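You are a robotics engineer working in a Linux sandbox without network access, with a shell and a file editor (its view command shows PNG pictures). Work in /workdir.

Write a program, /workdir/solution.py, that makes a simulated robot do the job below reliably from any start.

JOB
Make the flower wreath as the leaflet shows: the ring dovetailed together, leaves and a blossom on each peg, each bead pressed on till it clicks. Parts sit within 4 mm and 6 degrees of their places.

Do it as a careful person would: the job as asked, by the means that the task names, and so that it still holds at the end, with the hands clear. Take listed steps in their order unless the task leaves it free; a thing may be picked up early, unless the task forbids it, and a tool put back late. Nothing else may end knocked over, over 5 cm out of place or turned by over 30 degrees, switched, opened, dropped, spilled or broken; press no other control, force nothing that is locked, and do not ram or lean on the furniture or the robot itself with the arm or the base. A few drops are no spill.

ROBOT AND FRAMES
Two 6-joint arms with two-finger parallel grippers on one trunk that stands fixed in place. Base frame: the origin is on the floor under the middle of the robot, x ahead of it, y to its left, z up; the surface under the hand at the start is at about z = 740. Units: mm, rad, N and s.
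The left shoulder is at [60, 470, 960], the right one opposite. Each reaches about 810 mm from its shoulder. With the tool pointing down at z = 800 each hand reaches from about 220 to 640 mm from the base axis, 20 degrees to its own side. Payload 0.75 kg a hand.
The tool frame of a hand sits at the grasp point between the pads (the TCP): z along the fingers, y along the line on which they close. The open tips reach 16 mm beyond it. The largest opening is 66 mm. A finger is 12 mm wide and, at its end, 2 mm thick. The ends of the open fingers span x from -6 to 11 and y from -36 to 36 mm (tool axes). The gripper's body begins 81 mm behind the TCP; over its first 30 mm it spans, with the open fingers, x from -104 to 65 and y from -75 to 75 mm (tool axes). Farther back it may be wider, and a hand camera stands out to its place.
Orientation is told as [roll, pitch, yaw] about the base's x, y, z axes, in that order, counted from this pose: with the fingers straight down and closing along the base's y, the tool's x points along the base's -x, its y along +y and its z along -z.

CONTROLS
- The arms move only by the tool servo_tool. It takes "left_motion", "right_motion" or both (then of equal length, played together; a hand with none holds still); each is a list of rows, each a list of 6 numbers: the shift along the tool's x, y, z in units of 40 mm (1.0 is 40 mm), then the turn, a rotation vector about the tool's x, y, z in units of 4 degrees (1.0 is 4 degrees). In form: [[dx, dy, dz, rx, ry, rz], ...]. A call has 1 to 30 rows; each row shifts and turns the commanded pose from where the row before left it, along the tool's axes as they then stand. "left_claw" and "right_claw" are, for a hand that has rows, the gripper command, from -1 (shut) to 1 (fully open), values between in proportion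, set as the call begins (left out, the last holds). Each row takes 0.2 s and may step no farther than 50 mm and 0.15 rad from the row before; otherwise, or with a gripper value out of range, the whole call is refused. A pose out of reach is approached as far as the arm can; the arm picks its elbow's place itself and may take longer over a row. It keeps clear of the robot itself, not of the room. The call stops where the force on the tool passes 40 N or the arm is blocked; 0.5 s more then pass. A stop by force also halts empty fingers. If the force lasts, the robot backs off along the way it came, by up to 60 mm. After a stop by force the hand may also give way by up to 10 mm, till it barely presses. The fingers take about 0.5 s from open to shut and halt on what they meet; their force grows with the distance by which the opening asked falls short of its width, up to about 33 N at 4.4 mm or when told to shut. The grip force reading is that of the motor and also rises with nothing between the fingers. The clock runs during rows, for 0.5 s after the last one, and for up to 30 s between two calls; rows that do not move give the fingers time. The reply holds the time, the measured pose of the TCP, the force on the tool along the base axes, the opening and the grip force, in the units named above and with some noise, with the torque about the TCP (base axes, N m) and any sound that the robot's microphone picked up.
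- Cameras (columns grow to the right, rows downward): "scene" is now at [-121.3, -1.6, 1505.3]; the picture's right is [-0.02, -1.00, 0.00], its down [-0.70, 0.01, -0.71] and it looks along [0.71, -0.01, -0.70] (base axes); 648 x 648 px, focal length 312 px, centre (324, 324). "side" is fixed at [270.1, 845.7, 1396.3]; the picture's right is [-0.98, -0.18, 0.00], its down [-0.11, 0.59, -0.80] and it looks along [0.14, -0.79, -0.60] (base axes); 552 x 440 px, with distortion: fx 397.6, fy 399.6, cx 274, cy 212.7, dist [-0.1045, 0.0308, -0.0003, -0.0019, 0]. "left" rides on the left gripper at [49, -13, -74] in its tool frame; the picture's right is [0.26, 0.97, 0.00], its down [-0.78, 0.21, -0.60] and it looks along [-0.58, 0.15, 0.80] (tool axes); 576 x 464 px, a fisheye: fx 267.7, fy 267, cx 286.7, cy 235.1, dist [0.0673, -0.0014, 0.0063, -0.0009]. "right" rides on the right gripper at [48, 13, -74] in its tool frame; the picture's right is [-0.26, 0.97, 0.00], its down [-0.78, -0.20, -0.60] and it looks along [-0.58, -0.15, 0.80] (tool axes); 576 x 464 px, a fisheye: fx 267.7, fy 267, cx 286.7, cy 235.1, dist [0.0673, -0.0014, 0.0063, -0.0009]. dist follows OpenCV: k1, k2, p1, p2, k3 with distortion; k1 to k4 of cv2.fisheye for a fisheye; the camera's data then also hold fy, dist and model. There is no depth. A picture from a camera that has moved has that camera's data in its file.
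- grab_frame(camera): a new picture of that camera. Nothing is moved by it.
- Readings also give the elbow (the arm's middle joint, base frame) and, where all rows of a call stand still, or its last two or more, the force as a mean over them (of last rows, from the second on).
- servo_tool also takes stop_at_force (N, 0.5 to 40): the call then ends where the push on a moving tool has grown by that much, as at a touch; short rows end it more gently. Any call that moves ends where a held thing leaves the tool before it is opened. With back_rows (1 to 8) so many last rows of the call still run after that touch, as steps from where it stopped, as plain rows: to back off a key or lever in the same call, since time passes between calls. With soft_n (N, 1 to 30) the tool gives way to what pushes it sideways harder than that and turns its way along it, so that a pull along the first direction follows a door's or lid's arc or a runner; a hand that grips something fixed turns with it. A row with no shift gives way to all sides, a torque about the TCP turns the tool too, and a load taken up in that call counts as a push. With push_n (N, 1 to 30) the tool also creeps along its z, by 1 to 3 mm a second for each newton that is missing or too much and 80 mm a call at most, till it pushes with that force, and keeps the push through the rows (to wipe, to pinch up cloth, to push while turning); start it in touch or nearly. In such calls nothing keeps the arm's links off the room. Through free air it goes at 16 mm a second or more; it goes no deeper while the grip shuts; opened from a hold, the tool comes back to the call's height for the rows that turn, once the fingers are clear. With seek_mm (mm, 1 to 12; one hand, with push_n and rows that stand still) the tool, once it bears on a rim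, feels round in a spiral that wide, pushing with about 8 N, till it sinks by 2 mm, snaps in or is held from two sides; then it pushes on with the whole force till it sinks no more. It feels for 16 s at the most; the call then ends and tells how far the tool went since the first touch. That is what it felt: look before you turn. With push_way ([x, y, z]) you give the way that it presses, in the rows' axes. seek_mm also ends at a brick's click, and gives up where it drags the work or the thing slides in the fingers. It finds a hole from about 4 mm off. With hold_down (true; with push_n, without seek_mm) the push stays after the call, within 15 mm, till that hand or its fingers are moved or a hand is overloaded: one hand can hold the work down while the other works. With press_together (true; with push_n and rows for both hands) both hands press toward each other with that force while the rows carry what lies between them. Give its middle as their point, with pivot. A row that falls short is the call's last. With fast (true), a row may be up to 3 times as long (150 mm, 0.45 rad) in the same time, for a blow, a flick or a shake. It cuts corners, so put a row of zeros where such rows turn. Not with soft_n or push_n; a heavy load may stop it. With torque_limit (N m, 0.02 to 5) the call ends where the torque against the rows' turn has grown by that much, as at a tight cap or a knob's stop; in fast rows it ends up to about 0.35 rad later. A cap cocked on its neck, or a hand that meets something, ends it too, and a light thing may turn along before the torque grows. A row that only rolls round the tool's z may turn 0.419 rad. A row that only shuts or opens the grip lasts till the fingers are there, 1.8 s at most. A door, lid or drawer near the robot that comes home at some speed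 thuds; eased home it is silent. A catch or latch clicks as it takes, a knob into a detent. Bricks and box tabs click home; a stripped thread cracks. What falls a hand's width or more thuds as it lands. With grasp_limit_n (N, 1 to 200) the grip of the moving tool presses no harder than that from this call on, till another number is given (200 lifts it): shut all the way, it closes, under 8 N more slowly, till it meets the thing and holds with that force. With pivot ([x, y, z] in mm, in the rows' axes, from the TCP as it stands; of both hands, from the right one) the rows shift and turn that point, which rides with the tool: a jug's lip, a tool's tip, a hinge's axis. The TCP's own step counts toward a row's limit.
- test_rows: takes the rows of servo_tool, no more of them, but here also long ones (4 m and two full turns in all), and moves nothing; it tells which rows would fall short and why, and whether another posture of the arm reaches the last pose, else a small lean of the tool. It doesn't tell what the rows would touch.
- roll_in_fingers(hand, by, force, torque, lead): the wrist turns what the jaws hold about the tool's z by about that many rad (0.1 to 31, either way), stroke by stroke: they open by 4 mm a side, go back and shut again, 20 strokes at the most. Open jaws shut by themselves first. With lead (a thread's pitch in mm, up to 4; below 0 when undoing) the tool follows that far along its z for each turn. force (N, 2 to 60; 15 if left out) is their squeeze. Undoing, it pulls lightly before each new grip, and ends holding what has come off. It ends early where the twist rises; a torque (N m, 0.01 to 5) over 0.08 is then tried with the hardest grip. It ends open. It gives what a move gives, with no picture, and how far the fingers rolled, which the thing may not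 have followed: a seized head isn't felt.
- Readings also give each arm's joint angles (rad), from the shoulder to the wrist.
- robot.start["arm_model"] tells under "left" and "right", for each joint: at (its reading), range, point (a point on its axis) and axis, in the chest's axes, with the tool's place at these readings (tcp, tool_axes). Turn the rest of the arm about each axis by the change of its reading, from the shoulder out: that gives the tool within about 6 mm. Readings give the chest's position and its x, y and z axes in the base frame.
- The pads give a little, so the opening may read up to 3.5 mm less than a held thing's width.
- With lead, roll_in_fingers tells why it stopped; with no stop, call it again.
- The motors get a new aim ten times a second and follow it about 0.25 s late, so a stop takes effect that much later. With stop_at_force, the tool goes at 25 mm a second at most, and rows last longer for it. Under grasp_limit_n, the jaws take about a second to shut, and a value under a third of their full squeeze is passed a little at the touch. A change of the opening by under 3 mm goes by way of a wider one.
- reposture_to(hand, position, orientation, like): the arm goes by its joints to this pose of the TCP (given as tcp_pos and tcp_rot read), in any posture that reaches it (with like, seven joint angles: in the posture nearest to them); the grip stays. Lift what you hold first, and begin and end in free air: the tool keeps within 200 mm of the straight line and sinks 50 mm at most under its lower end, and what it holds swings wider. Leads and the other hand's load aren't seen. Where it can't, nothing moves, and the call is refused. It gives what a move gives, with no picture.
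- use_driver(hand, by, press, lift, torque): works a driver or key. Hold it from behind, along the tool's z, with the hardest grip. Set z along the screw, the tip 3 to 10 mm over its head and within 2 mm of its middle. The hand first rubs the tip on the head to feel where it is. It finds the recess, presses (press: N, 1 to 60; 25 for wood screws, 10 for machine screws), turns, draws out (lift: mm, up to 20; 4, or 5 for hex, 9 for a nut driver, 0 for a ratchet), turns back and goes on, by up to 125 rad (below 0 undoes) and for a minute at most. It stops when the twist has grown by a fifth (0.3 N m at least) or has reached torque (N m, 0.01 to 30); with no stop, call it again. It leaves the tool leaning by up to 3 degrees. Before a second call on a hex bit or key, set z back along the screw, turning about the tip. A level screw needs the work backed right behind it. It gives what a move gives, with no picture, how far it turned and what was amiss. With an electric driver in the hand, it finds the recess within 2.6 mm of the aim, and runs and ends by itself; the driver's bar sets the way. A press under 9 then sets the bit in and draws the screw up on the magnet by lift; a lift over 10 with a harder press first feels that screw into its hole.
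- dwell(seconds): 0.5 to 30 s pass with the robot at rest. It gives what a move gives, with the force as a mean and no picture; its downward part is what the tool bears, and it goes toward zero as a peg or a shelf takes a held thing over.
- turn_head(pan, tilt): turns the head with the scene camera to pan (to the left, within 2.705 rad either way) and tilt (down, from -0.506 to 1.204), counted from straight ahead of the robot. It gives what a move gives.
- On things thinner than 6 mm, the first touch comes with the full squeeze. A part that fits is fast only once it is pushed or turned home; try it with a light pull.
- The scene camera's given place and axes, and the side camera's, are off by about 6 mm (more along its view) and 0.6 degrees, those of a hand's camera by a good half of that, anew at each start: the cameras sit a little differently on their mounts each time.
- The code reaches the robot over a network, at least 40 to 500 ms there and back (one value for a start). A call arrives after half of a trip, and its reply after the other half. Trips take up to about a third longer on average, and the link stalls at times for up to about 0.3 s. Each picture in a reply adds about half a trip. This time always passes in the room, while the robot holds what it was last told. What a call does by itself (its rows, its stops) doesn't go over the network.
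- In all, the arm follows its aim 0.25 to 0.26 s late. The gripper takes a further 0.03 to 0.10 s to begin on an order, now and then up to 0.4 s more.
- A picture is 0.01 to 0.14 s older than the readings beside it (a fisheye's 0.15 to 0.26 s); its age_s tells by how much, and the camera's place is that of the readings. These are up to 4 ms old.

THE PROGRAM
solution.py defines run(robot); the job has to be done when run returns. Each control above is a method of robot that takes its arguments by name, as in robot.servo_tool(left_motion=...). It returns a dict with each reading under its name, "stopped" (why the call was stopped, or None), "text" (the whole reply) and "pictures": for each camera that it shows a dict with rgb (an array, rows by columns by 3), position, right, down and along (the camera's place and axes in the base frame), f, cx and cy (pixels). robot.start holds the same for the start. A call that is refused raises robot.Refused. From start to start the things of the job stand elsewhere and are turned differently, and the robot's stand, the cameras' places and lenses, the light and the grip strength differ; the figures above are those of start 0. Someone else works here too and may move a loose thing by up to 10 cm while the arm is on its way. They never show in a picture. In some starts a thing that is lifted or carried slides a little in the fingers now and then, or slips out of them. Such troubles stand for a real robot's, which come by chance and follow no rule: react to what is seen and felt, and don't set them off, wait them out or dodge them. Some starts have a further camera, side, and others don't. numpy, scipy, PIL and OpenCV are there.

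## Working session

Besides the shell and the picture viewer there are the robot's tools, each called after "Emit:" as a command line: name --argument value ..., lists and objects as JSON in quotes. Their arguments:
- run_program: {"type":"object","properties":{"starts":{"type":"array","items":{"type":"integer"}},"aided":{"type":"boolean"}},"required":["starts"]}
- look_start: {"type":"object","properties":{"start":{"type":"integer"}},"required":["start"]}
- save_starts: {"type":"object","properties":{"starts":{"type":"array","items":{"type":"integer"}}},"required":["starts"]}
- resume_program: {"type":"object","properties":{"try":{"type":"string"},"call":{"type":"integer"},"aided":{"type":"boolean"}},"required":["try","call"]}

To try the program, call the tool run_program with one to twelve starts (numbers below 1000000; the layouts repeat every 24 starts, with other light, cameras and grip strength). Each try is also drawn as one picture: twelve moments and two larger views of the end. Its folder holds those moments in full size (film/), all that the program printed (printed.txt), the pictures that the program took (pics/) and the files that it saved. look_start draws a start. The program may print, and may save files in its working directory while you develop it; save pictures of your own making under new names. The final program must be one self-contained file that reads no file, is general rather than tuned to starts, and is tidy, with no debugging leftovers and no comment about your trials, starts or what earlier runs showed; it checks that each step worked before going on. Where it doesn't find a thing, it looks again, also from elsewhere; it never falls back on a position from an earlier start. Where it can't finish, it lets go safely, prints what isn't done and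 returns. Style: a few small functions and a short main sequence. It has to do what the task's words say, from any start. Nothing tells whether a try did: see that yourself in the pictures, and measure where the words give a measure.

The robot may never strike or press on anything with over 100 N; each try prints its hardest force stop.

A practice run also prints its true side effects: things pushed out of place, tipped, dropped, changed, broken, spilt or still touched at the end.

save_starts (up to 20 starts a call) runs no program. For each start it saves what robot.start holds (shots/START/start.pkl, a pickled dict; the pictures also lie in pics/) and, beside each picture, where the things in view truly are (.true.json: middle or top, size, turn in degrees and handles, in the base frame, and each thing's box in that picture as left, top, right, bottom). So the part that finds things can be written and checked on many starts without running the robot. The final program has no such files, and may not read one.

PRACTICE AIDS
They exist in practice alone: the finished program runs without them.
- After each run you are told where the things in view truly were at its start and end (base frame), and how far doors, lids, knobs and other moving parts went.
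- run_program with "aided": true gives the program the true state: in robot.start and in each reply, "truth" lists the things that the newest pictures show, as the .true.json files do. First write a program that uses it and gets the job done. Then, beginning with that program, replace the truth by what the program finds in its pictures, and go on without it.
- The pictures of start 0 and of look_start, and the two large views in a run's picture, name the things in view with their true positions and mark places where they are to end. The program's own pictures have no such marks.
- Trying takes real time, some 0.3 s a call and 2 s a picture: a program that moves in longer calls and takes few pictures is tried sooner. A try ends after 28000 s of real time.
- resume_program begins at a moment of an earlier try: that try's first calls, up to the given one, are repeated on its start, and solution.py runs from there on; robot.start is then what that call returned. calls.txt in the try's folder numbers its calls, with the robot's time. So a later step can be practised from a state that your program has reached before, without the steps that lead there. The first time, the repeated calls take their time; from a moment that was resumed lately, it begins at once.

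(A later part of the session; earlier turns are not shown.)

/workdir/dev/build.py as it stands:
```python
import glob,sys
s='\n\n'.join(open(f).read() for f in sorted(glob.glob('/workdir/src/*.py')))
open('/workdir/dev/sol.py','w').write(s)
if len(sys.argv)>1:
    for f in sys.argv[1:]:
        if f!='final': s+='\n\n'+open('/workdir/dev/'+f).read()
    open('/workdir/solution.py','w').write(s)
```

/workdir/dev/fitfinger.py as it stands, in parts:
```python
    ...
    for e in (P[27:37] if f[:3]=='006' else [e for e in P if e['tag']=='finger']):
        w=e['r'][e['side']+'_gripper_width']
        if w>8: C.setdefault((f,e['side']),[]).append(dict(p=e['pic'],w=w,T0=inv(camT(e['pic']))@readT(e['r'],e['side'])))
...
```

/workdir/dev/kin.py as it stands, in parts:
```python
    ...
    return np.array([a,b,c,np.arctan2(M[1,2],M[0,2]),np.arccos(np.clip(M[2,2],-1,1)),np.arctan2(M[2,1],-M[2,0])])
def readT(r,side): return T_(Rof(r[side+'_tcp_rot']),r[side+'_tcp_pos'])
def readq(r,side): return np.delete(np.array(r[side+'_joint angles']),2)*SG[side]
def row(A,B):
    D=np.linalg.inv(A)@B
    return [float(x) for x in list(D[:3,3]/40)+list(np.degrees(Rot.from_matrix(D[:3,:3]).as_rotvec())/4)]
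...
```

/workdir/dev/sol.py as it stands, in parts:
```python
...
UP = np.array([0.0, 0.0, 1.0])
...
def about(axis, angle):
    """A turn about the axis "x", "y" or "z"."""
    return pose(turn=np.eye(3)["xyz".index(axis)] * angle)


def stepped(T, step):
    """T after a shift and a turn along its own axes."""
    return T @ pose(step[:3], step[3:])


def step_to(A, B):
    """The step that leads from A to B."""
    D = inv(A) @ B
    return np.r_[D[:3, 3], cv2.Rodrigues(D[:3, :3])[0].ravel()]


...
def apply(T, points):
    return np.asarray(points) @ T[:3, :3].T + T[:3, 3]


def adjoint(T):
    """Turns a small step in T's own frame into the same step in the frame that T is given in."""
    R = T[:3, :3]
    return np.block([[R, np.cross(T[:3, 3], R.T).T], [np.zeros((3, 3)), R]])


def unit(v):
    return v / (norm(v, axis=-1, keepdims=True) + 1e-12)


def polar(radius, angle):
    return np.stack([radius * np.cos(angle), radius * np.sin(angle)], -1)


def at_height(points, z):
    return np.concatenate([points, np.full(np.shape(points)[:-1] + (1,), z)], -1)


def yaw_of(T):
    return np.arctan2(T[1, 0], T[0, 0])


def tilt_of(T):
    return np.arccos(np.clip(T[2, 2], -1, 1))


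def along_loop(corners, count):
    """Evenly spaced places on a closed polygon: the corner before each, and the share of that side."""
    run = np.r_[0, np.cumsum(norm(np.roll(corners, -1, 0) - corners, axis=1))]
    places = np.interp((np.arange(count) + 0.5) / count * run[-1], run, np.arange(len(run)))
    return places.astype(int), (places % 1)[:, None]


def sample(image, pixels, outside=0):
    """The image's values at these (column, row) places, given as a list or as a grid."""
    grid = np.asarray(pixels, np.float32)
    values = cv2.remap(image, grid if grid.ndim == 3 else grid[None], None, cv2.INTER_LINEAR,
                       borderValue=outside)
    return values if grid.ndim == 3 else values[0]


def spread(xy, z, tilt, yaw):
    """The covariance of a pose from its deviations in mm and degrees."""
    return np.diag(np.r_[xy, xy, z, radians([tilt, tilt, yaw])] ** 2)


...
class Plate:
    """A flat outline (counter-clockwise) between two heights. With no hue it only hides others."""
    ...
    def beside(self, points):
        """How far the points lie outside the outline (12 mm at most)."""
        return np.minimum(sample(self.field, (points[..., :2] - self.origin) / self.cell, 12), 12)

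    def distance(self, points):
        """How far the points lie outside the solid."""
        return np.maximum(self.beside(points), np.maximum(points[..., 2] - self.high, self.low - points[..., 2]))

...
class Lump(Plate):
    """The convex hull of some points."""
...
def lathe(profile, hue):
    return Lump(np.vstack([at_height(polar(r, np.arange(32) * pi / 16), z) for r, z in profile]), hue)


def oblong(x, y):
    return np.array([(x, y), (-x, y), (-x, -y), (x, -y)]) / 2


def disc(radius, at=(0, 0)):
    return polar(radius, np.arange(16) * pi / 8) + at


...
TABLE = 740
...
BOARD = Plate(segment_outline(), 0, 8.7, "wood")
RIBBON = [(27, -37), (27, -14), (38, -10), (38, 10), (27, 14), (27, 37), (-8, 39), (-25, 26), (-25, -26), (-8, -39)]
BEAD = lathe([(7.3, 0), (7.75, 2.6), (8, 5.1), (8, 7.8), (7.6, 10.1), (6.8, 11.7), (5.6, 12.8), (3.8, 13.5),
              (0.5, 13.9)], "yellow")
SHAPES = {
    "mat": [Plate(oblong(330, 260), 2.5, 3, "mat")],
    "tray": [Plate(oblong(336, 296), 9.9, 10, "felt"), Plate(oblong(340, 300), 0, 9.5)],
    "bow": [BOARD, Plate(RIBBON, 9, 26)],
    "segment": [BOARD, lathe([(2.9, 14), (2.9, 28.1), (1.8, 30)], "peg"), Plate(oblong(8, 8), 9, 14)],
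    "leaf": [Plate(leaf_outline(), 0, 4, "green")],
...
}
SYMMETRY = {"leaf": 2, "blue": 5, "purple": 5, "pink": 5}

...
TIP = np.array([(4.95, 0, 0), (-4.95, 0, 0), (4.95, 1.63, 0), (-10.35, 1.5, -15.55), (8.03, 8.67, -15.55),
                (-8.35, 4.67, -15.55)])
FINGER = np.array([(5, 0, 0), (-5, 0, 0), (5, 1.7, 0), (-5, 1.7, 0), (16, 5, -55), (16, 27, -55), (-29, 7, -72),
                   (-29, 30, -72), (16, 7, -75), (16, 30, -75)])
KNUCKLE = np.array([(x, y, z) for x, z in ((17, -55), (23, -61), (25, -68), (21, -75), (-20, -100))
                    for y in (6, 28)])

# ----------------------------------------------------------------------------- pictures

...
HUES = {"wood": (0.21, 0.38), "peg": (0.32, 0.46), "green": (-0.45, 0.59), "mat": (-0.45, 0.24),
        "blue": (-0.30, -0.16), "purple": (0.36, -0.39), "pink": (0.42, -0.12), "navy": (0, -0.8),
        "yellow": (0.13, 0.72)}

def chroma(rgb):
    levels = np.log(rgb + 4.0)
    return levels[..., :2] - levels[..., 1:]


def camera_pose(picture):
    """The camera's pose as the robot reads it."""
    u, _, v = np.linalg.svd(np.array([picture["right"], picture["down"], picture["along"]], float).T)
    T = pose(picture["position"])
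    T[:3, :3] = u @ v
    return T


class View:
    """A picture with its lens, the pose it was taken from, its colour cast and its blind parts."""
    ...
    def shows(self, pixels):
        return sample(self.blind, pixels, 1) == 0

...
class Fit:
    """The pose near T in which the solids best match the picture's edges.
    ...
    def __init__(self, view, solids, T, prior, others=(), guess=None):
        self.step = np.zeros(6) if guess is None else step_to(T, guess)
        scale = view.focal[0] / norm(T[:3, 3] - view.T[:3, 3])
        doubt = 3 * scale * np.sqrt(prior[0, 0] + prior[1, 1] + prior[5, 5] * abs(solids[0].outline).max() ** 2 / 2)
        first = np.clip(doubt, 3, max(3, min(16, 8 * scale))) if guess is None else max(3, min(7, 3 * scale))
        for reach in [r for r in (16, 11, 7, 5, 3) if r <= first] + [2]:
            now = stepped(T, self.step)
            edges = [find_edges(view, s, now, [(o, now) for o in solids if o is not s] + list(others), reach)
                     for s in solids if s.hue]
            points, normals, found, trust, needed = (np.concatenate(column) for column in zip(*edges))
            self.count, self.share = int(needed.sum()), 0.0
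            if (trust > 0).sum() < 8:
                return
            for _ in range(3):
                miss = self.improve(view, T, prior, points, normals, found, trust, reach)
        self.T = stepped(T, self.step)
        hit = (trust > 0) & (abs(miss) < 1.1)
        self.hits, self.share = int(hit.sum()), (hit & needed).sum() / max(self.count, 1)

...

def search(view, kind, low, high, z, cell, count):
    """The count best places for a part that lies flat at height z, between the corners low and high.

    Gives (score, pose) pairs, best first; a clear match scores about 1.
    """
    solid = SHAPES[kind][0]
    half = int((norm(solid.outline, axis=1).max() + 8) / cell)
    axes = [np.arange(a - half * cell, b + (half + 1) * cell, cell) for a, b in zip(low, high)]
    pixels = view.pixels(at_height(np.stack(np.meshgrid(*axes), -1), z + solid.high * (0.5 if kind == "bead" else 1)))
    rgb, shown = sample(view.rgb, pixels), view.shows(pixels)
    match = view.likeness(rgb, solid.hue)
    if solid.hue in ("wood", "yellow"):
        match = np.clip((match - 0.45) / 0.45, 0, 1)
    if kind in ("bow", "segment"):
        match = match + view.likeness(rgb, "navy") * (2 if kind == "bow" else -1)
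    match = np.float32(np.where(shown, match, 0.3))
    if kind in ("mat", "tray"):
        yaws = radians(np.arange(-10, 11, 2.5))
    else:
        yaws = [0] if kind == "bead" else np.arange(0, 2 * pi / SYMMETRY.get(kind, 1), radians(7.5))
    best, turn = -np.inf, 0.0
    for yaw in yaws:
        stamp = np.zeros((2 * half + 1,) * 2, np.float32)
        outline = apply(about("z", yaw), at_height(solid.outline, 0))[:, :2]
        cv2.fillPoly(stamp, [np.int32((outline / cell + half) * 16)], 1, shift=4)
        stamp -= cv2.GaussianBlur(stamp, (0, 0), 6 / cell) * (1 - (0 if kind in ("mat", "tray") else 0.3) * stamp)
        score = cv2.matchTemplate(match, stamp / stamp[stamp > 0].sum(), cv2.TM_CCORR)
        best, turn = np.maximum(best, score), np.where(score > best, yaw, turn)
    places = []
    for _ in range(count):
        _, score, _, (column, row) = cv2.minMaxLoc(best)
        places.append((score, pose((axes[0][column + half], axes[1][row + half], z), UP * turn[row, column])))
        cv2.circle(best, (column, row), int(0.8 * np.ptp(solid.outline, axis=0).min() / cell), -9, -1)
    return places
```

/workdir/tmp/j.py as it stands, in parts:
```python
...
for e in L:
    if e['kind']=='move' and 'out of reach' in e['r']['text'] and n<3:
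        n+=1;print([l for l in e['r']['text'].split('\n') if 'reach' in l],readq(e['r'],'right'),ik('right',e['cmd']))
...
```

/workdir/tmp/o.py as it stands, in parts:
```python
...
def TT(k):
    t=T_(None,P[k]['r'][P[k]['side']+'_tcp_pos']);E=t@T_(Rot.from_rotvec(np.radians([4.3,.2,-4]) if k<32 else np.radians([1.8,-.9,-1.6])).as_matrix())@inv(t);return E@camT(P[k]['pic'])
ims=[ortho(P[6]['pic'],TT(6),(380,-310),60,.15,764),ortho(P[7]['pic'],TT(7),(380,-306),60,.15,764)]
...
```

```bash
cd /workdir && cat > src/d_arms.py <<'E'
# --------------------------------------------------------------------------------- arms

UPPER_ARM, FOREARM, WRIST = np.array([59.55, 0, 300]), 300, 199.75
STRAIGHT = np.arctan2(UPPER_ARM[0], UPPER_ARM[2])
DOWN = np.diag([-1.0, 1, -1, 1])
TIPS = pose((4.3, 0, 15.55))
LOWEST, HIGHEST = np.array([(-1.5, -0.8, 0.42, -2.9, 0.35, -2.9), (1.5, 1.19, 2.7, 2.9, 2.1, 2.9)])


class Trouble(Exception):
    """A step did not work out."""


def chain(q):
    """The tool's pose, seen from the shoulder, at these joint angles."""
    return (about("z", q[0]) @ about("y", q[1]) @ pose(UPPER_ARM, (0, q[2], 0)) @ about("z", q[3])
            @ pose(FOREARM * UP, (0, q[4], 0)) @ pose(WRIST * UP, q[5] * UP))


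def unchain(T):
    """The joint angles for one pose of the tool or for many."""
    x, y, z = (T[..., :3, 3] - WRIST * T[..., :3, 2]).T
    upper = norm(UPPER_ARM)
    bend = np.arccos(np.clip((x * x + y * y + z * z - upper ** 2 - FOREARM ** 2) / (2 * upper * FOREARM), -1, 1))
    swing = np.arctan2(y, x)
    lean = np.arctan2(np.hypot(x, y), z) - np.arctan2(FOREARM * np.sin(bend), upper + FOREARM * np.cos(bend))
    along = at_height(polar(np.sin(lean + bend), swing), 0) + np.multiply.outer(np.cos(lean + bend), UP)
    across = at_height(polar(1, swing + pi / 2), 0)
    R = np.stack([np.cross(across, along), across, along], -2) @ T[..., :3, :3]
    return np.stack([swing, lean - STRAIGHT, bend + STRAIGHT, np.arctan2(R[..., 1, 2], R[..., 0, 2]),
                     tilt_of(R), np.arctan2(R[..., 2, 1], -R[..., 2, 0])], -1)


def loads(q):
    """The part of its greatest load that each joint bears."""
    _, shoulder, elbow, roll, wrist, _ = q.T
    out, up = np.sin(shoulder + elbow), np.cos(shoulder + elbow)
    return np.stack([0 * out, np.sin(shoulder + STRAIGHT), out, out * np.sin(roll) * np.sin(wrist),
                     out * np.cos(roll) * np.cos(wrist) + up * np.sin(wrist), 0 * out], -1)


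def friction(q):
    """By how much the command leads each joint when that turns backward, and when forward."""
    middle = np.array([0, -8 - 24 * loads(q)[1], -8, 0, 0.5, 0])
    play = np.array([2.7, 14 + 5 * loads(q)[1], 5.5, 2, 3, 3.5])
    return (middle - play) / 1000, (middle + play) / 1000


def both_fingers(points, opening):
    return [(points + (0, opening / 2, 0)) * (1, side, 1) for side in (1, -1)]


class Head:
    """The scene camera and the errors of its given pose."""

    def __init__(self, robot, belief):
        self.robot, self.errors, self.cast, self.read = robot, np.zeros(6), np.zeros(2), None
        belief.add(self, spread(6, 10, 0.7, 0.7))

    def correct(self, change):
        self.errors += change

    def eye(self):
        return stepped(self.read, self.errors)

    def slopes(self):
        return np.eye(6)

    def view(self):
        picture = self.robot.grab_frame(camera="scene")["pictures"]["scene"]
        self.read = camera_pose(picture)
        return View(picture, self.eye(), self.cast)


class Arm:
    """An arm with its camera. The hand's frame lies between the finger tips.

    The errors are six each of: joint offsets, sag, base pose, hand pose, and a rest that
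    changes with the posture.
    """
    REST = spread(0.9, 0.9, 0.25, 0.25)
    DOUBT = np.diag(np.r_[[0.06 ** 2] * 6, [0.02 ** 2] * 6, np.diag(spread(5, 5, 0.5, 0.5)),
                          np.diag(spread(1.5, 1.5, 0.4, 0.4)), np.diag(REST)])

    def __init__(self, robot, belief, side):
        self.robot, self.belief, self.side, self.sign = robot, belief, side, 1 if side == "left" else -1
        self.shoulder = pose((60, 470 * self.sign, 960))
        self.errors, self.cast, self.held, self.parked = np.zeros(30), np.zeros(2), None, False
        belief.add(self, self.DOUBT)
        tool = self.tool_in(robot.start)
        self.given_mount = inv(tool) @ camera_pose(robot.start["pictures"][side])
        self.mount = inv(TIPS) @ self.given_mount
        self.q = self.command = unchain(inv(self.shoulder) @ tool)
        self.lead, self.opening = np.zeros(6), robot.start[side + "_gripper_width"]

    def correct(self, change):
        self.errors += change

    def hand(self, q=None, errors=None):
        """The hand's true pose at these joint readings."""
        q = self.q if q is None else q
        offset, sag, base, tool, rest = (self.errors if errors is None else errors).reshape(5, 6)
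        return stepped(stepped(self.shoulder, base) @ chain(q + offset + sag * loads(q)) @ TIPS, tool + rest)

    def joints_for(self, hands):
        offset, sag, base, tool, rest = self.errors.reshape(5, 6)
        q = unchain(inv(stepped(self.shoulder, base)) @ hands @ inv(stepped(TIPS, tool + rest))) - offset
        return q - sag * loads(q - sag * loads(q))

    def strain(self, hands):
        """How awkward these poses are for the arm; infinite where it does not reach."""
        q = self.joints_for(hands)
        q[:, 2] += min(0, self.errors[2] + self.errors[8] + 0.05)
        room = np.minimum(q - LOWEST, HIGHEST - q)
        return np.where(room.min(1) > 0, np.exp(-room / 0.15) @ (0, 0, 2, 1, 2, 1), np.inf)

    def eye(self):
        return self.hand() @ self.mount

    def slopes(self):
        """The camera's step for a unit of each error."""
        hand = self.hand()
        steps = [step_to(hand, self.hand(errors=self.errors + change)) for change in 1e-3 * np.eye(30)]
        return adjoint(inv(self.mount)) @ np.transpose(steps) * 1e3

    def tool_in(self, reply):
        roll, pitch, yaw = reply[self.side + "_tcp_rot"]
        return pose(reply[self.side + "_tcp_pos"], yaw * UP) @ about("y", pitch) @ about("x", roll) @ DOWN

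    def note(self, tool):
        """Takes in a new reading of the tool's pose."""
        q = unchain(inv(self.shoulder) @ tool)
        backward, forward = friction(q)
        lead = np.clip(self.lead - (q - self.q), backward, forward)
        self.lead = np.where(abs(q - self.q) < 0.003, lead, np.where(q > self.q, forward, backward))
        kept = np.exp(-norm(q - self.q) / 0.8)
        self.errors[24:] *= kept
        self.belief.fade(self.span[24:], kept, self.REST)
        self.q = q

    def view(self):
        picture = self.robot.grab_frame(camera=self.side)["pictures"][self.side]
        self.note(camera_pose(picture) @ inv(self.given_mount))
        return View(picture, self.eye(), self.cast)

    def hide_hand(self, view):
        view.blind[int(0.86 * len(view.blind)):] = 1
        for points in both_fingers(FINGER, self.opening) + both_fingers(KNUCKLE, self.opening):
            between = np.vstack([np.linspace(a, b, 6) for a, b in itertools.combinations(points, 2)])
            hull = cv2.convexHull(np.int32(view.pixels(between, self.hand())))
            cv2.fillPoly(view.blind, [hull], 1)
            cv2.polylines(view.blind, [hull], True, 1, 5)

    def find_fingers(self, view):
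        """Measures how the camera sits on the hand, from where it shows the finger tips."""
        tips, hand = [Lump(points, "black") for points in both_fingers(TIP, self.opening)], self.hand()
        prior = adjoint(self.mount) @ spread(3, 3, 0.35, 0.35) @ adjoint(self.mount).T
        guesses = [hand @ pose((x, y, 0)) for x in range(-12, 13, 3) for y in range(-9, 10, 3)]
        fit = max((Fit(view, tips, hand, prior, guess=guess) for guess in guesses), key=lambda fit: fit.hits)
        if fit.share > 0.45:
            self.mount = inv(fit.T) @ view.T
        return fit.share > 0.45

    def reposture(self, q):
        """Goes by the joints through free air. The commanded pose is known afresh after that."""
        tool = self.shoulder @ chain(q)
        R = tool @ DOWN
        angles = [np.arctan2(R[2, 1], R[2, 2]), -np.arcsin(R[2, 0]), yaw_of(R)]
        like = np.insert(q * (-self.sign, 1, 1, -self.sign, 1, -self.sign), 2, 0)
        self.robot.reposture_to(hand=self.side, position=tool[:3, 3].tolist(),
                                orientation=np.array(angles).tolist(), like=like.tolist())
        self.command = q
        self.send([q])

    def send(self, commands, opening=None):
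        """Plays these commanded joint angles, one a row. Gives the text of the replies."""
        claw = {} if opening is None else {self.side + "_claw": float(np.clip(opening / 33 - 1, -1, 1))}
        text, self.parked = "", False
        for first in range(0, len(commands), 30):
            poses = [chain(q) for q in [self.command, *commands[first:first + 30]]]
            rows = [step_to(a, b) / np.repeat([40, radians(4)], 3) for a, b in zip(poses, poses[1:])]
            reply = self.robot.servo_tool(**{self.side + "_motion": np.array(rows).tolist()}, **claw)
            self.lead += commands[:first + 30][-1] - self.command
            self.command, self.opening = commands[:first + 30][-1], reply[self.side + "_gripper_width"]
            self.note(self.tool_in(reply))
            text += reply["text"]
            if reply["stopped"] or "out of reach" in text:
                self.command = self.q
                raise Trouble(f"the {self.side} arm stopped: {reply['stopped'] or 'out of reach'}")
        return text

    def follow(self, path, opening=None, rest=2):
        """Goes through these joint readings, with the command ahead of each joint by its friction."""
        rows, lead, before = [self.command], self.lead, self.q
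        bias = (self.command - self.q - self.lead) * (norm(path[-1] - self.q) < 0.15)
        for q in path:
            backward, forward = friction(q)
            lead = np.where(abs(q - before) < 0.0008, lead, np.where(q > before, forward, backward))
            step = step_to(chain(rows[-1]), chain(q + lead + bias))
            count = 1 + int(max(norm(step[:3]) / 45, norm(step[3:]) / 0.135))
            rows.extend(np.linspace(rows[-1], q + lead + bias, count + 1)[1:])
            before = q
        return self.send(rows[1:] + rows[-1:] * rest, opening)

    def glide(self, hand, pace=15, **options):
        """Moves the hand in a straight line, by pace mm a row."""
        start = self.hand()
        step = step_to(start, hand)
        shares = np.linspace(0, 1, 2 + int(max(norm(step[:3]), 200 * norm(step[3:])) / pace))[1:]
        return self.follow([self.joints_for(stepped(start, step * share)) for share in shares], **options)

    def grip(self, opening):
        """Moves the fingers alone."""
        self.send([self.command] * 3, opening)
E
cat > src/e_world.py <<'E'
# --------------------------------------------------------------------- where things are

class Belief:
    """One Kalman filter over the small errors of all that is estimated."""

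    def __init__(self):
        self.P, self.nodes = np.zeros((0, 0)), []

    def add(self, node, covariance):
        node.span = np.arange(len(covariance)) + len(self.P)
        self.P = np.pad(self.P, (0, len(covariance)))
        self.nodes.append(node)
        self.loosen(node.span, covariance)

    def loosen(self, span, covariance):
        self.P[np.ix_(span, span)] += covariance

    def fade(self, span, kept, covariance):
        """Keeps a share of these errors and draws the remainder anew."""
        self.P[span] *= kept
        self.P[:, span] *= kept
        self.loosen(span, (1 - kept ** 2) * covariance)

    def rows(self, *terms):
        """The matrix that sums up (node, slopes) terms."""
        H = np.zeros((6, len(self.P)))
        for node, slopes in terms:
            H[:, node.span] += slopes
        return H

    def replace(self, span, H):
        """From now on these errors stand for H times the errors."""
        self.P[span] = H @ self.P
        self.P[:, span] = self.P @ H.T

    def learn(self, H, weight, pull, noise=0):
        """Takes in a measurement of H times the errors, given in information form."""
        gain = self.P @ H.T @ inv(np.eye(6) + weight @ (H @ self.P @ H.T + noise))
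        self.P -= gain @ weight @ (H @ self.P)
        self.P = (self.P + self.P.T) / 2
        for node in self.nodes:
            node.correct(gain[node.span] @ pull)


class Thing:
    """Something on the table. While an arm holds it, T counts from that arm's hand."""

    def __init__(self, kind, T):
        self.kind, self.T, self.solids, self.holder = kind, T, SHAPES[kind], None
        self.size = norm(self.solids[0].outline, axis=1).max()

    def correct(self, change):
        self.T = stepped(self.T, change)

    @property
    def pose(self):
        return self.holder.hand() @ self.T if self.holder else self.T

    @property
    def at(self):
        return self.pose[:3, 3]


UNKNOWN = spread(60, 4, 6, 30)
NUDGE = spread(1.5, 0.7, 1, 1.5)


class World:
    """The things on the table, and the cameras that keep track of them."""

    def __init__(self, robot):
        self.robot, self.belief = robot, Belief()
        self.head = Head(robot, self.belief)
        self.arms = [Arm(robot, self.belief, side) for side in ("left", "right")]
        self.boards, self.parts, self.fixtures = [], [], []

    def of_kind(self, kind):
        return [thing for thing in self.boards + self.parts + self.fixtures if thing.kind == kind]

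    def ground(self, points):
        """The height of table, mat or tray under these points."""
        heights = [(board.solids[0].beside(apply(inv(board.T), points)) < 2) * board.solids[0].high
                   for board in self.boards]
        return TABLE + np.max(heights, axis=0)

    def seen_from(self, camera, thing):
        """How the errors shift the thing against the camera."""
        terms = [] if thing.holder else [(camera, -adjoint(inv(thing.T) @ camera.eye()) @ camera.slopes())]
        return self.belief.rows((thing, np.eye(6)), *terms)

    def spot(self, thing, T, camera):
        """Forgets where the thing was: the camera shows it about at T."""
        thing.T = T
        self.belief.fade(thing.span, 0, UNKNOWN)
        sight = unit(apply(inv(T), camera.eye()[:3, 3]))
        blur = spread(2.5, 2.5, 90, 6)
        blur[:3, :3] += np.outer(sight, sight) * 1e4
        self.belief.learn(self.seen_from(camera, thing), inv(blur), np.zeros(6))

    def level(self, thing, z, doubt=0.3):
        """The thing is known to lie flat at this height."""
        weight = inv(spread(1e4, doubt, doubt / 2, 1e4))
        self.belief.learn(self.belief.rows((thing, np.eye(6))), weight, weight @ step_to(thing.T, flat(thing.T, z)))

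    def shake(self, things, covariance):
        """The things may have moved as one body, about the first of them."""
        slopes = np.vstack([adjoint(inv(thing.T) @ things[0].T) for thing in things])
        self.belief.loosen(np.concatenate([thing.span for thing in things]), slopes @ covariance @ slopes.T)

    def attach(self, thing, arm):
        self.belief.replace(thing.span, self.seen_from(arm, thing))
        thing.T, thing.holder, arm.held = inv(arm.hand()) @ thing.T, arm, thing
        self.shake([thing], spread(1.5, 1, 3, 3))

    def detach(self, arm):
        thing = arm.held
        thing.T, thing.holder, arm.held = thing.pose, None, None
        slopes = adjoint(inv(thing.T) @ arm.eye()) @ arm.slopes()
        self.belief.replace(thing.span, self.belief.rows((thing, np.eye(6)), (arm, slopes)))

    def look(self, arm, *wanted):
        """Takes a picture with the hand and measures all that shows. Tells whether the wanted things did."""
        view = arm.view()
        arm.hide_hand(view)
        return set(wanted) <= self.study(arm, view, wanted)

    def study(self, camera, view, wanted=()):
        """Measures the things in a picture, the nearest first. Gives those that it found."""
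        self.hide_leaflet(view)
        eye, seen = view.T[:3, 3], set()
        things = sorted(self.parts + self.boards, key=lambda thing: (thing in self.boards, norm(thing.at - eye)))
        things = [thing for thing in things if thing in wanted or unit(eye - thing.at)[2] > 0.4]
        for thing in things + things:
            if thing not in seen and self.measure(thing, camera, view):
                seen.add(thing)
        return seen | {thing for thing in set(wanted) - seen if self.measure(thing, camera, view, spread(10, 4, 7, 20))}

    def hide_leaflet(self, view):
        for leaflet in self.of_kind("leaflet"):
            cv2.fillPoly(view.blind, [np.int32(view.pixels(at_height(leaflet.solids[0].rim * 0.86, 0), leaflet.T))], 1)

    def covers(self, thing):
        """The solids that may hide the thing, with their poses."""
        at = thing.at
        return [(solid, other.pose) for other in self.parts
                if other is not thing and norm(other.at - at) < thing.size + other.size + (90 if other.holder else 30)
                for solid in other.solids]

    def measure(self, thing, camera, view, slack=0):
        """Fits the thing to the picture and learns from that. slack is how far it may have moved."""
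        view.T, T = camera.eye(), thing.pose
        shown = view.shows(view.pixels(at_height(thing.solids[0].rim, 0), T)).mean()
        if shown < 0.15:
            return False
        H = self.seen_from(camera, thing)
        doubt = H @ self.belief.P @ H.T + slack
        reach, guesses = 2.5 * np.sqrt(doubt[0, 0] + doubt[1, 1]), [None]
        if reach > 7:
            twins = [other.at for other in self.of_kind(thing.kind) if other is not thing]
            if shown < 0.55 or not np.any(slack) and any(norm(at - T[:3, 3]) < 1.3 * reach for at in twins):
                return False
            guesses += [guess for score, guess in search(view, thing.kind, T[:2, 3] - reach, T[:2, 3] + reach, T[2, 3], 2)
                        if score > 0.2 and all(norm(at - guess[:3, 3]) > 12 for at in twins)]
        fit = max((Fit(view, thing.solids, T, doubt + NUDGE, self.covers(thing), guess) for guess in guesses),
                  key=lambda fit: fit.hits * fit.share)
        if fit.share < 0.6 or fit.hits < 18:
            return False
        noise = spread(0.15, 0.25, 0.4, 0.15)
        surprise = fit.step @ fit.weight @ solve(np.eye(6) + (doubt + noise) @ fit.weight, fit.step)
        self.belief.loosen(thing.span, slack + NUDGE * (surprise > 30))
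        self.belief.learn(H, fit.weight, fit.pull, noise)
        return True

    def survey(self):
        """Finds the mat, the trays, the leaflet and the parts with the head camera."""
        view = self.head.view()
        table = view.pixels(at_height(grid((300, -700), (680, 700), 8), TABLE))
        view.cast = self.head.cast = np.median(chroma(sample(view.rgb, table[:, np.r_[:12, -12:0]])), (0, 1)) - HUES["table"]
        self.enter(view, "mat", 1, self.boards)
        self.enter(view, "tray", 2, self.boards)
        view.cast = self.head.cast = self.felt_colour(view)
        back = self.boards[0].at[:2] + (240, 0)
        foot = search(view, "foot", back - (40, 150), back + (60, 150), TABLE, 1)[0][1]
        self.fixtures.append(Thing("leaflet", foot @ pose((-20, 0, 0), (0, -pi / 3, 0)) @ pose((150, 0, 0))))
        self.hide_leaflet(view)
        for kind in SETS:
            self.enter(view, kind, SETS[kind], self.parts)
        for thing in self.boards:
            self.level(thing, TABLE)
        for thing in self.parts:
            if thing.kind in SYMMETRY:
                self.level(thing, RESTING[thing.kind])

    def enter(self, view, kind, count, group):
        for score, T in search(view, kind, *AREA[kind in ("mat", "tray")], RESTING[kind], count):
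            thing = Thing(kind, T)
            thing.score = score
            self.belief.add(thing, UNKNOWN)
            self.spot(thing, T, self.head)
            group.append(thing)

    def felt_colour(self, view):
        points = at_height(grid((-100, -90), (100, 90), 6), 10).reshape(-1, 3)
        pixels = np.vstack([view.pixels(points, tray.T) for tray in self.of_kind("tray")])
        colours = chroma(sample(view.rgb, pixels[view.shows(pixels)]))
        return np.median(colours[norm(colours - np.median(colours, 0), axis=1) < 0.12], 0)
E
python3 - <<'E'
import re
def sub(f,a,b):
    s=open(f).read();assert a in s,(f,a);open(f,'w').write(s.replace(a,b))
f='/workdir/src/a_geometry.py'
sub(f,"np.clip(T[2, 2], -1, 1))","np.clip(T[..., 2, 2], -1, 1))")
sub(f,"def along_loop",'''def flat(T, z):
    """T laid level at this height."""
    return pose((T[0, 3], T[1, 3], z), yaw_of(T) * UP)


def grid(low, high, cell):
    return np.stack(np.meshgrid(*(np.arange(a, b + cell / 2, cell) for a, b in zip(low, high)), indexing="ij"), -1)


def along_loop''')
sub(f,"    return np.asarray(points) @ T[:3, :3].T + T[:3, 3]","""    \"\"\"The points moved by a pose, or by each of many poses.\"\"\"
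    return np.asarray(points) @ np.swapaxes(T[..., :3, :3], -1, -2) + (T[:3, 3] if T.ndim == 2 else T[:, None, :3, 3])""")
f='/workdir/src/b_parts.py'
sub(f,'''        """How far the points lie outside the solid."""
        return np.maximum(self.beside(points), np.maximum(points[..., 2] - self.high, self.low - points[..., 2]))''','''        """How far the points lie beside the solid or above it."""
        return np.maximum(self.beside(points), points[..., 2] - self.high)''')
sub(f,'''BEAD = lathe([(7.3, 0), (7.75, 2.6), (8, 5.1), (8, 7.8), (7.6, 10.1), (6.8, 11.7), (5.6, 12.8), (3.8, 13.5),
              (0.5, 13.9)], "yellow")''','''BEAD = lathe([(7.3, -7), (7.75, -4.4), (8, -1.9), (8, 0.8), (7.6, 3.1), (6.8, 4.7), (5.6, 5.8), (3.8, 6.5),
              (0.5, 6.9)], "yellow")''')
sub(f,'''    "bow": [BOARD''','''    "foot": [Plate(oblong(40, 420), 0, 0, "felt")],
    "leaflet": [Plate(oblong(300, 430), 0, 2)],
    "stand": [Plate(disc(8), -10, 6)],
    "bow": [BOARD''')
sub(f,'''SYMMETRY = ''','''SETS = {"bow": 1, "segment": 5, "leaf": 5, "blue": 2, "purple": 2, "pink": 1, "bead": 5}
RESTING = {**dict.fromkeys(SETS, TABLE + 20), "mat": TABLE, "tray": TABLE, "bow": TABLE + 3, "segment": TABLE + 5,
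           "bead": TABLE + 10}
AREA = [((250, -720), (800, 800)), ((380, -520), (580, 560))]
SYMMETRY = ''')
f='/workdir/src/c_vision.py'
sub(f,'"yellow": (0.13, 0.72)}','"yellow": (0.13, 0.72), "table": (0.17, 0.23)}')
sub(f,"self.count, self.share = int(needed.sum()), 0.0","self.hits, self.share = 0, 0.0")
sub(f,"max(self.count, 1)","max(needed.sum(), 1)")
sub(f,"def search(view, kind, low, high, z, cell, count):","def search(view, kind, low, high, z, count):")
sub(f,"    half = int(","    cell = 1.5 if kind in SETS else 4\n    half = int(")
sub(f,'(0.5 if kind == "bead" else 1)','(kind != "bead")')
sub(f,'    if kind in ("mat", "tray"):\n        yaws','    if kind not in SETS:\n        yaws')
sub(f,'(0 if kind in ("mat", "tray") else 0.3) * stamp','0.3 * (kind in SETS) * stamp')
E
cat > dev/sub.py <<'E'
def sub(f,a,b):
    import glob
    f=glob.glob('/workdir/src/'+f+'*.py')[0] if len(f)==1 else '/workdir/'+f
    s=open(f).read();assert s.count(a)==1,(f,s.count(a),a);open(f,'w').write(s.replace(a,b))
E
cat > dev/t_survey.py <<'E'
from sol import *
import pickle,time,sys
np.set_printoptions(precision=2,suppress=True,linewidth=200)
NAME={'bow':'bow segment','segment':'ring segment','leaf':'leaf spray'}
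class R: pass
for s in (0,1,2,3,5,6):
  o=pickle.load(open(f'/workdir/runs/008_start{s}/log.pkl','rb'))
  for k in (7,8):
    r=R();r.start=o[0];r.grab_frame=lambda camera:o[k]
    w=World(r);t=time.time();w.survey();tr=o[k]['truth'];tr=tr['things'] if isinstance(tr,dict) else tr
    txt=''
    for p in w.boards+w.parts:
        txt+=' %s%.2f'%(p.kind[:2],p.score)
        if p in w.parts and p.kind!='bead':
            c=apply(p.T,(-5,-2,0) if p.kind in('bow','segment') else (0,0,0))
            m=min([x for x in tr if x['name']==NAME.get(p.kind,'felt blossom')],key=lambda x:norm(c[:2]-x['centre'][:2]))
            d=norm(c[:2]-m['centre'][:2]);n=360/SYMMETRY.get(p.kind,1);a=(np.degrees(yaw_of(p.T))-m['yaw']-90*(n==360)+n/2)%n-n/2
            if d>25 or abs(a)>10: txt+='(%.0f %.0f)'%(d,a)
    print(s,k,'%.1fs'%(time.time()-t),w.head.cast,(w.fixtures[0].at-w.boards[0].at).round(),txt)
E
python3 dev/build.py; python3 dev/t_survey.py
```

```text
0 7 1.0s [ 0.01 -0.03] [307. -39. 130.]  ma0.68 tr0.50 tr0.43 bo0.76(279 12) se0.76 se0.74 se0.72 se0.70 se0.64 le0.63 le0.63 le0.60 le0.59 le0.57 bl0.62(8 20) bl0.60(5 18) pu0.72(8 13) pu0.69(5 17) pi0.71(5 16) be0.85 be0.69 be0.69 be0.68 be0.53
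0 8 1.0s [ 0.01 -0.03] [307. -39. 130.]  ma0.72 tr0.54 tr0.49 bo0.78 se0.78 se0.78 se0.77 se0.72 se0.66 le0.68 le0.67 le0.66 le0.62 le0.59 bl0.66(10 20) bl0.62(9 18) pu0.73(9 13) pu0.70(10 17) pi0.70(8 16) be0.84 be0.82 be0.75 be0.74 be0.73
1 7 0.9s [ 0.07 -0.01] [307. -20. 130.]  ma0.48 tr0.42 tr0.35 bo0.66(107 -6) se0.66 se0.59 se0.56 se0.55 se0.55 le0.58 le0.57 le0.57 le0.55 le0.54 bl0.60(10 14) bl0.56(13 20) pu0.68(11 15) pu0.64(13 19) pi0.65(13 18) be0.71 be0.68 be0.65 be0.65 be0.47
1 8 0.9s [ 0.07 -0.01] [307. -16. 130.]  ma0.58 tr0.43 tr0.39 bo0.68(106 -6) se0.68 se0.62 se0.58 se0.58 se0.58 le0.64 le0.61 le0.61 le0.59 le0.57 bl0.64(10 14) bl0.59(13 12) pu0.70(10 15) pu0.67(14 19) pi0.68(11 18) be0.79 be0.79 be0.72 be0.71 be0.67
2 7 0.9s [ 0.   -0.05] [315. -13. 130.]  ma0.53 tr0.47 tr0.44 bo0.71(555 -157) se0.71 se0.71 se0.64 se0.63 se0.58 le0.60 le0.60 le0.57 le0.56 le0.56 bl0.60(7 22) bl0.57(6 20) pu0.69(7 15) pu0.65(8 19) pi0.67(6 18) be0.76 be0.76 be0.75 be0.73 be0.68
2 8 0.8s [ 0.   -0.05] [319. -29. 130.]  ma0.54 tr0.51 tr0.49 bo0.76(212 -82) se0.74 se0.72 se0.71 se0.65 se0.62 le0.65 le0.64 le0.63 le0.60 le0.58 bl0.64(7 22) bl0.59(6 12) pu0.71(7 15) pu0.68(6 19) pi0.69(6 18) be0.77 be0.75 be0.74 be0.72 be0.70
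3 7 0.8s [ 0.   -0.03] [311. -39. 130.]  ma0.64 tr0.46 tr0.45 bo0.73(329 3) se0.72 se0.71 se0.70 se0.69 se0.63 le0.64 le0.63 le0.61 le0.60 le0.59 bl0.59(6 18) bl0.59(6 20) pu0.68(5 17) pu0.67(5 20) pi0.71(5 16) be0.78 be0.75 be0.75 be0.75 be0.72
3 8 0.8s [ 0.   -0.03] [311. -52. 130.]  ma0.64 tr0.52 tr0.49 bo0.75(327 3) se0.75 se0.74 se0.74 se0.69 se0.64 le0.68 le0.67 le0.66 le0.64 le0.62 bl0.62(8 20) bl0.60(6 18) pu0.70(6 17) pu0.69(8 20) pi0.72(7 16) be0.76 be0.75 be0.74 be0.70 be0.70
5 7 0.8s [ 0.07 -0.01] [299.  22. 130.]  ma0.62 tr0.46 tr0.35 bo0.66(351 86) se0.67 se0.67 se0.63 se0.60 se0.60(25 -0) le0.60 le0.60 le0.59 le0.59 le0.59 bl0.63(17 16) bl0.59(15 21) pu0.68(14 16) pu0.66(15 20) pi0.65(14 24) be0.76 be0.74 be0.74 be0.73 be0.71
5 8 0.7s [ 0.07 -0.01] [303.  16. 130.]  ma0.71 tr0.52 tr0.44 bo0.71(199 -116) se0.71 se0.66 se0.66 se0.63 se0.60 le0.65 le0.65 le0.63 le0.61 le0.59 bl0.67(19 16) bl0.62(18 14) pu0.71(17 16) pu0.67(18 13) pi0.69(17 17) be0.77 be0.77 be0.76 be0.75 be0.73
6 7 0.8s [ 0.01 -0.03] [307. -36. 130.]  ma0.57 tr0.54 tr0.35 bo0.74(197 -52) se0.75 se0.71(29 -3) se0.69 se0.69 se0.64 le0.59 le0.58 le0.57 le0.55 le0.55 bl0.62(13 20) bl0.56(12 18) pu0.71(15 13) pu0.67(12 17) pi0.68(13 16) be0.76 be0.53 be0.51 be0.41 be0.23
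6 8 0.8s [ 0.01 -0.03] [311. -27. 130.]  ma0.64 tr0.59 tr0.39 bo0.78(195 -52) se0.77 se0.74 se0.73(34 -3) se0.71 se0.66 le0.66 le0.64 le0.62 le0.60 le0.58 bl0.66(19 20) bl0.61(20 18) pu0.74(20 13) pu0.70(21 17) pi0.70(20 16) be0.78 be0.75 be0.68 be0.68 be0.64
```

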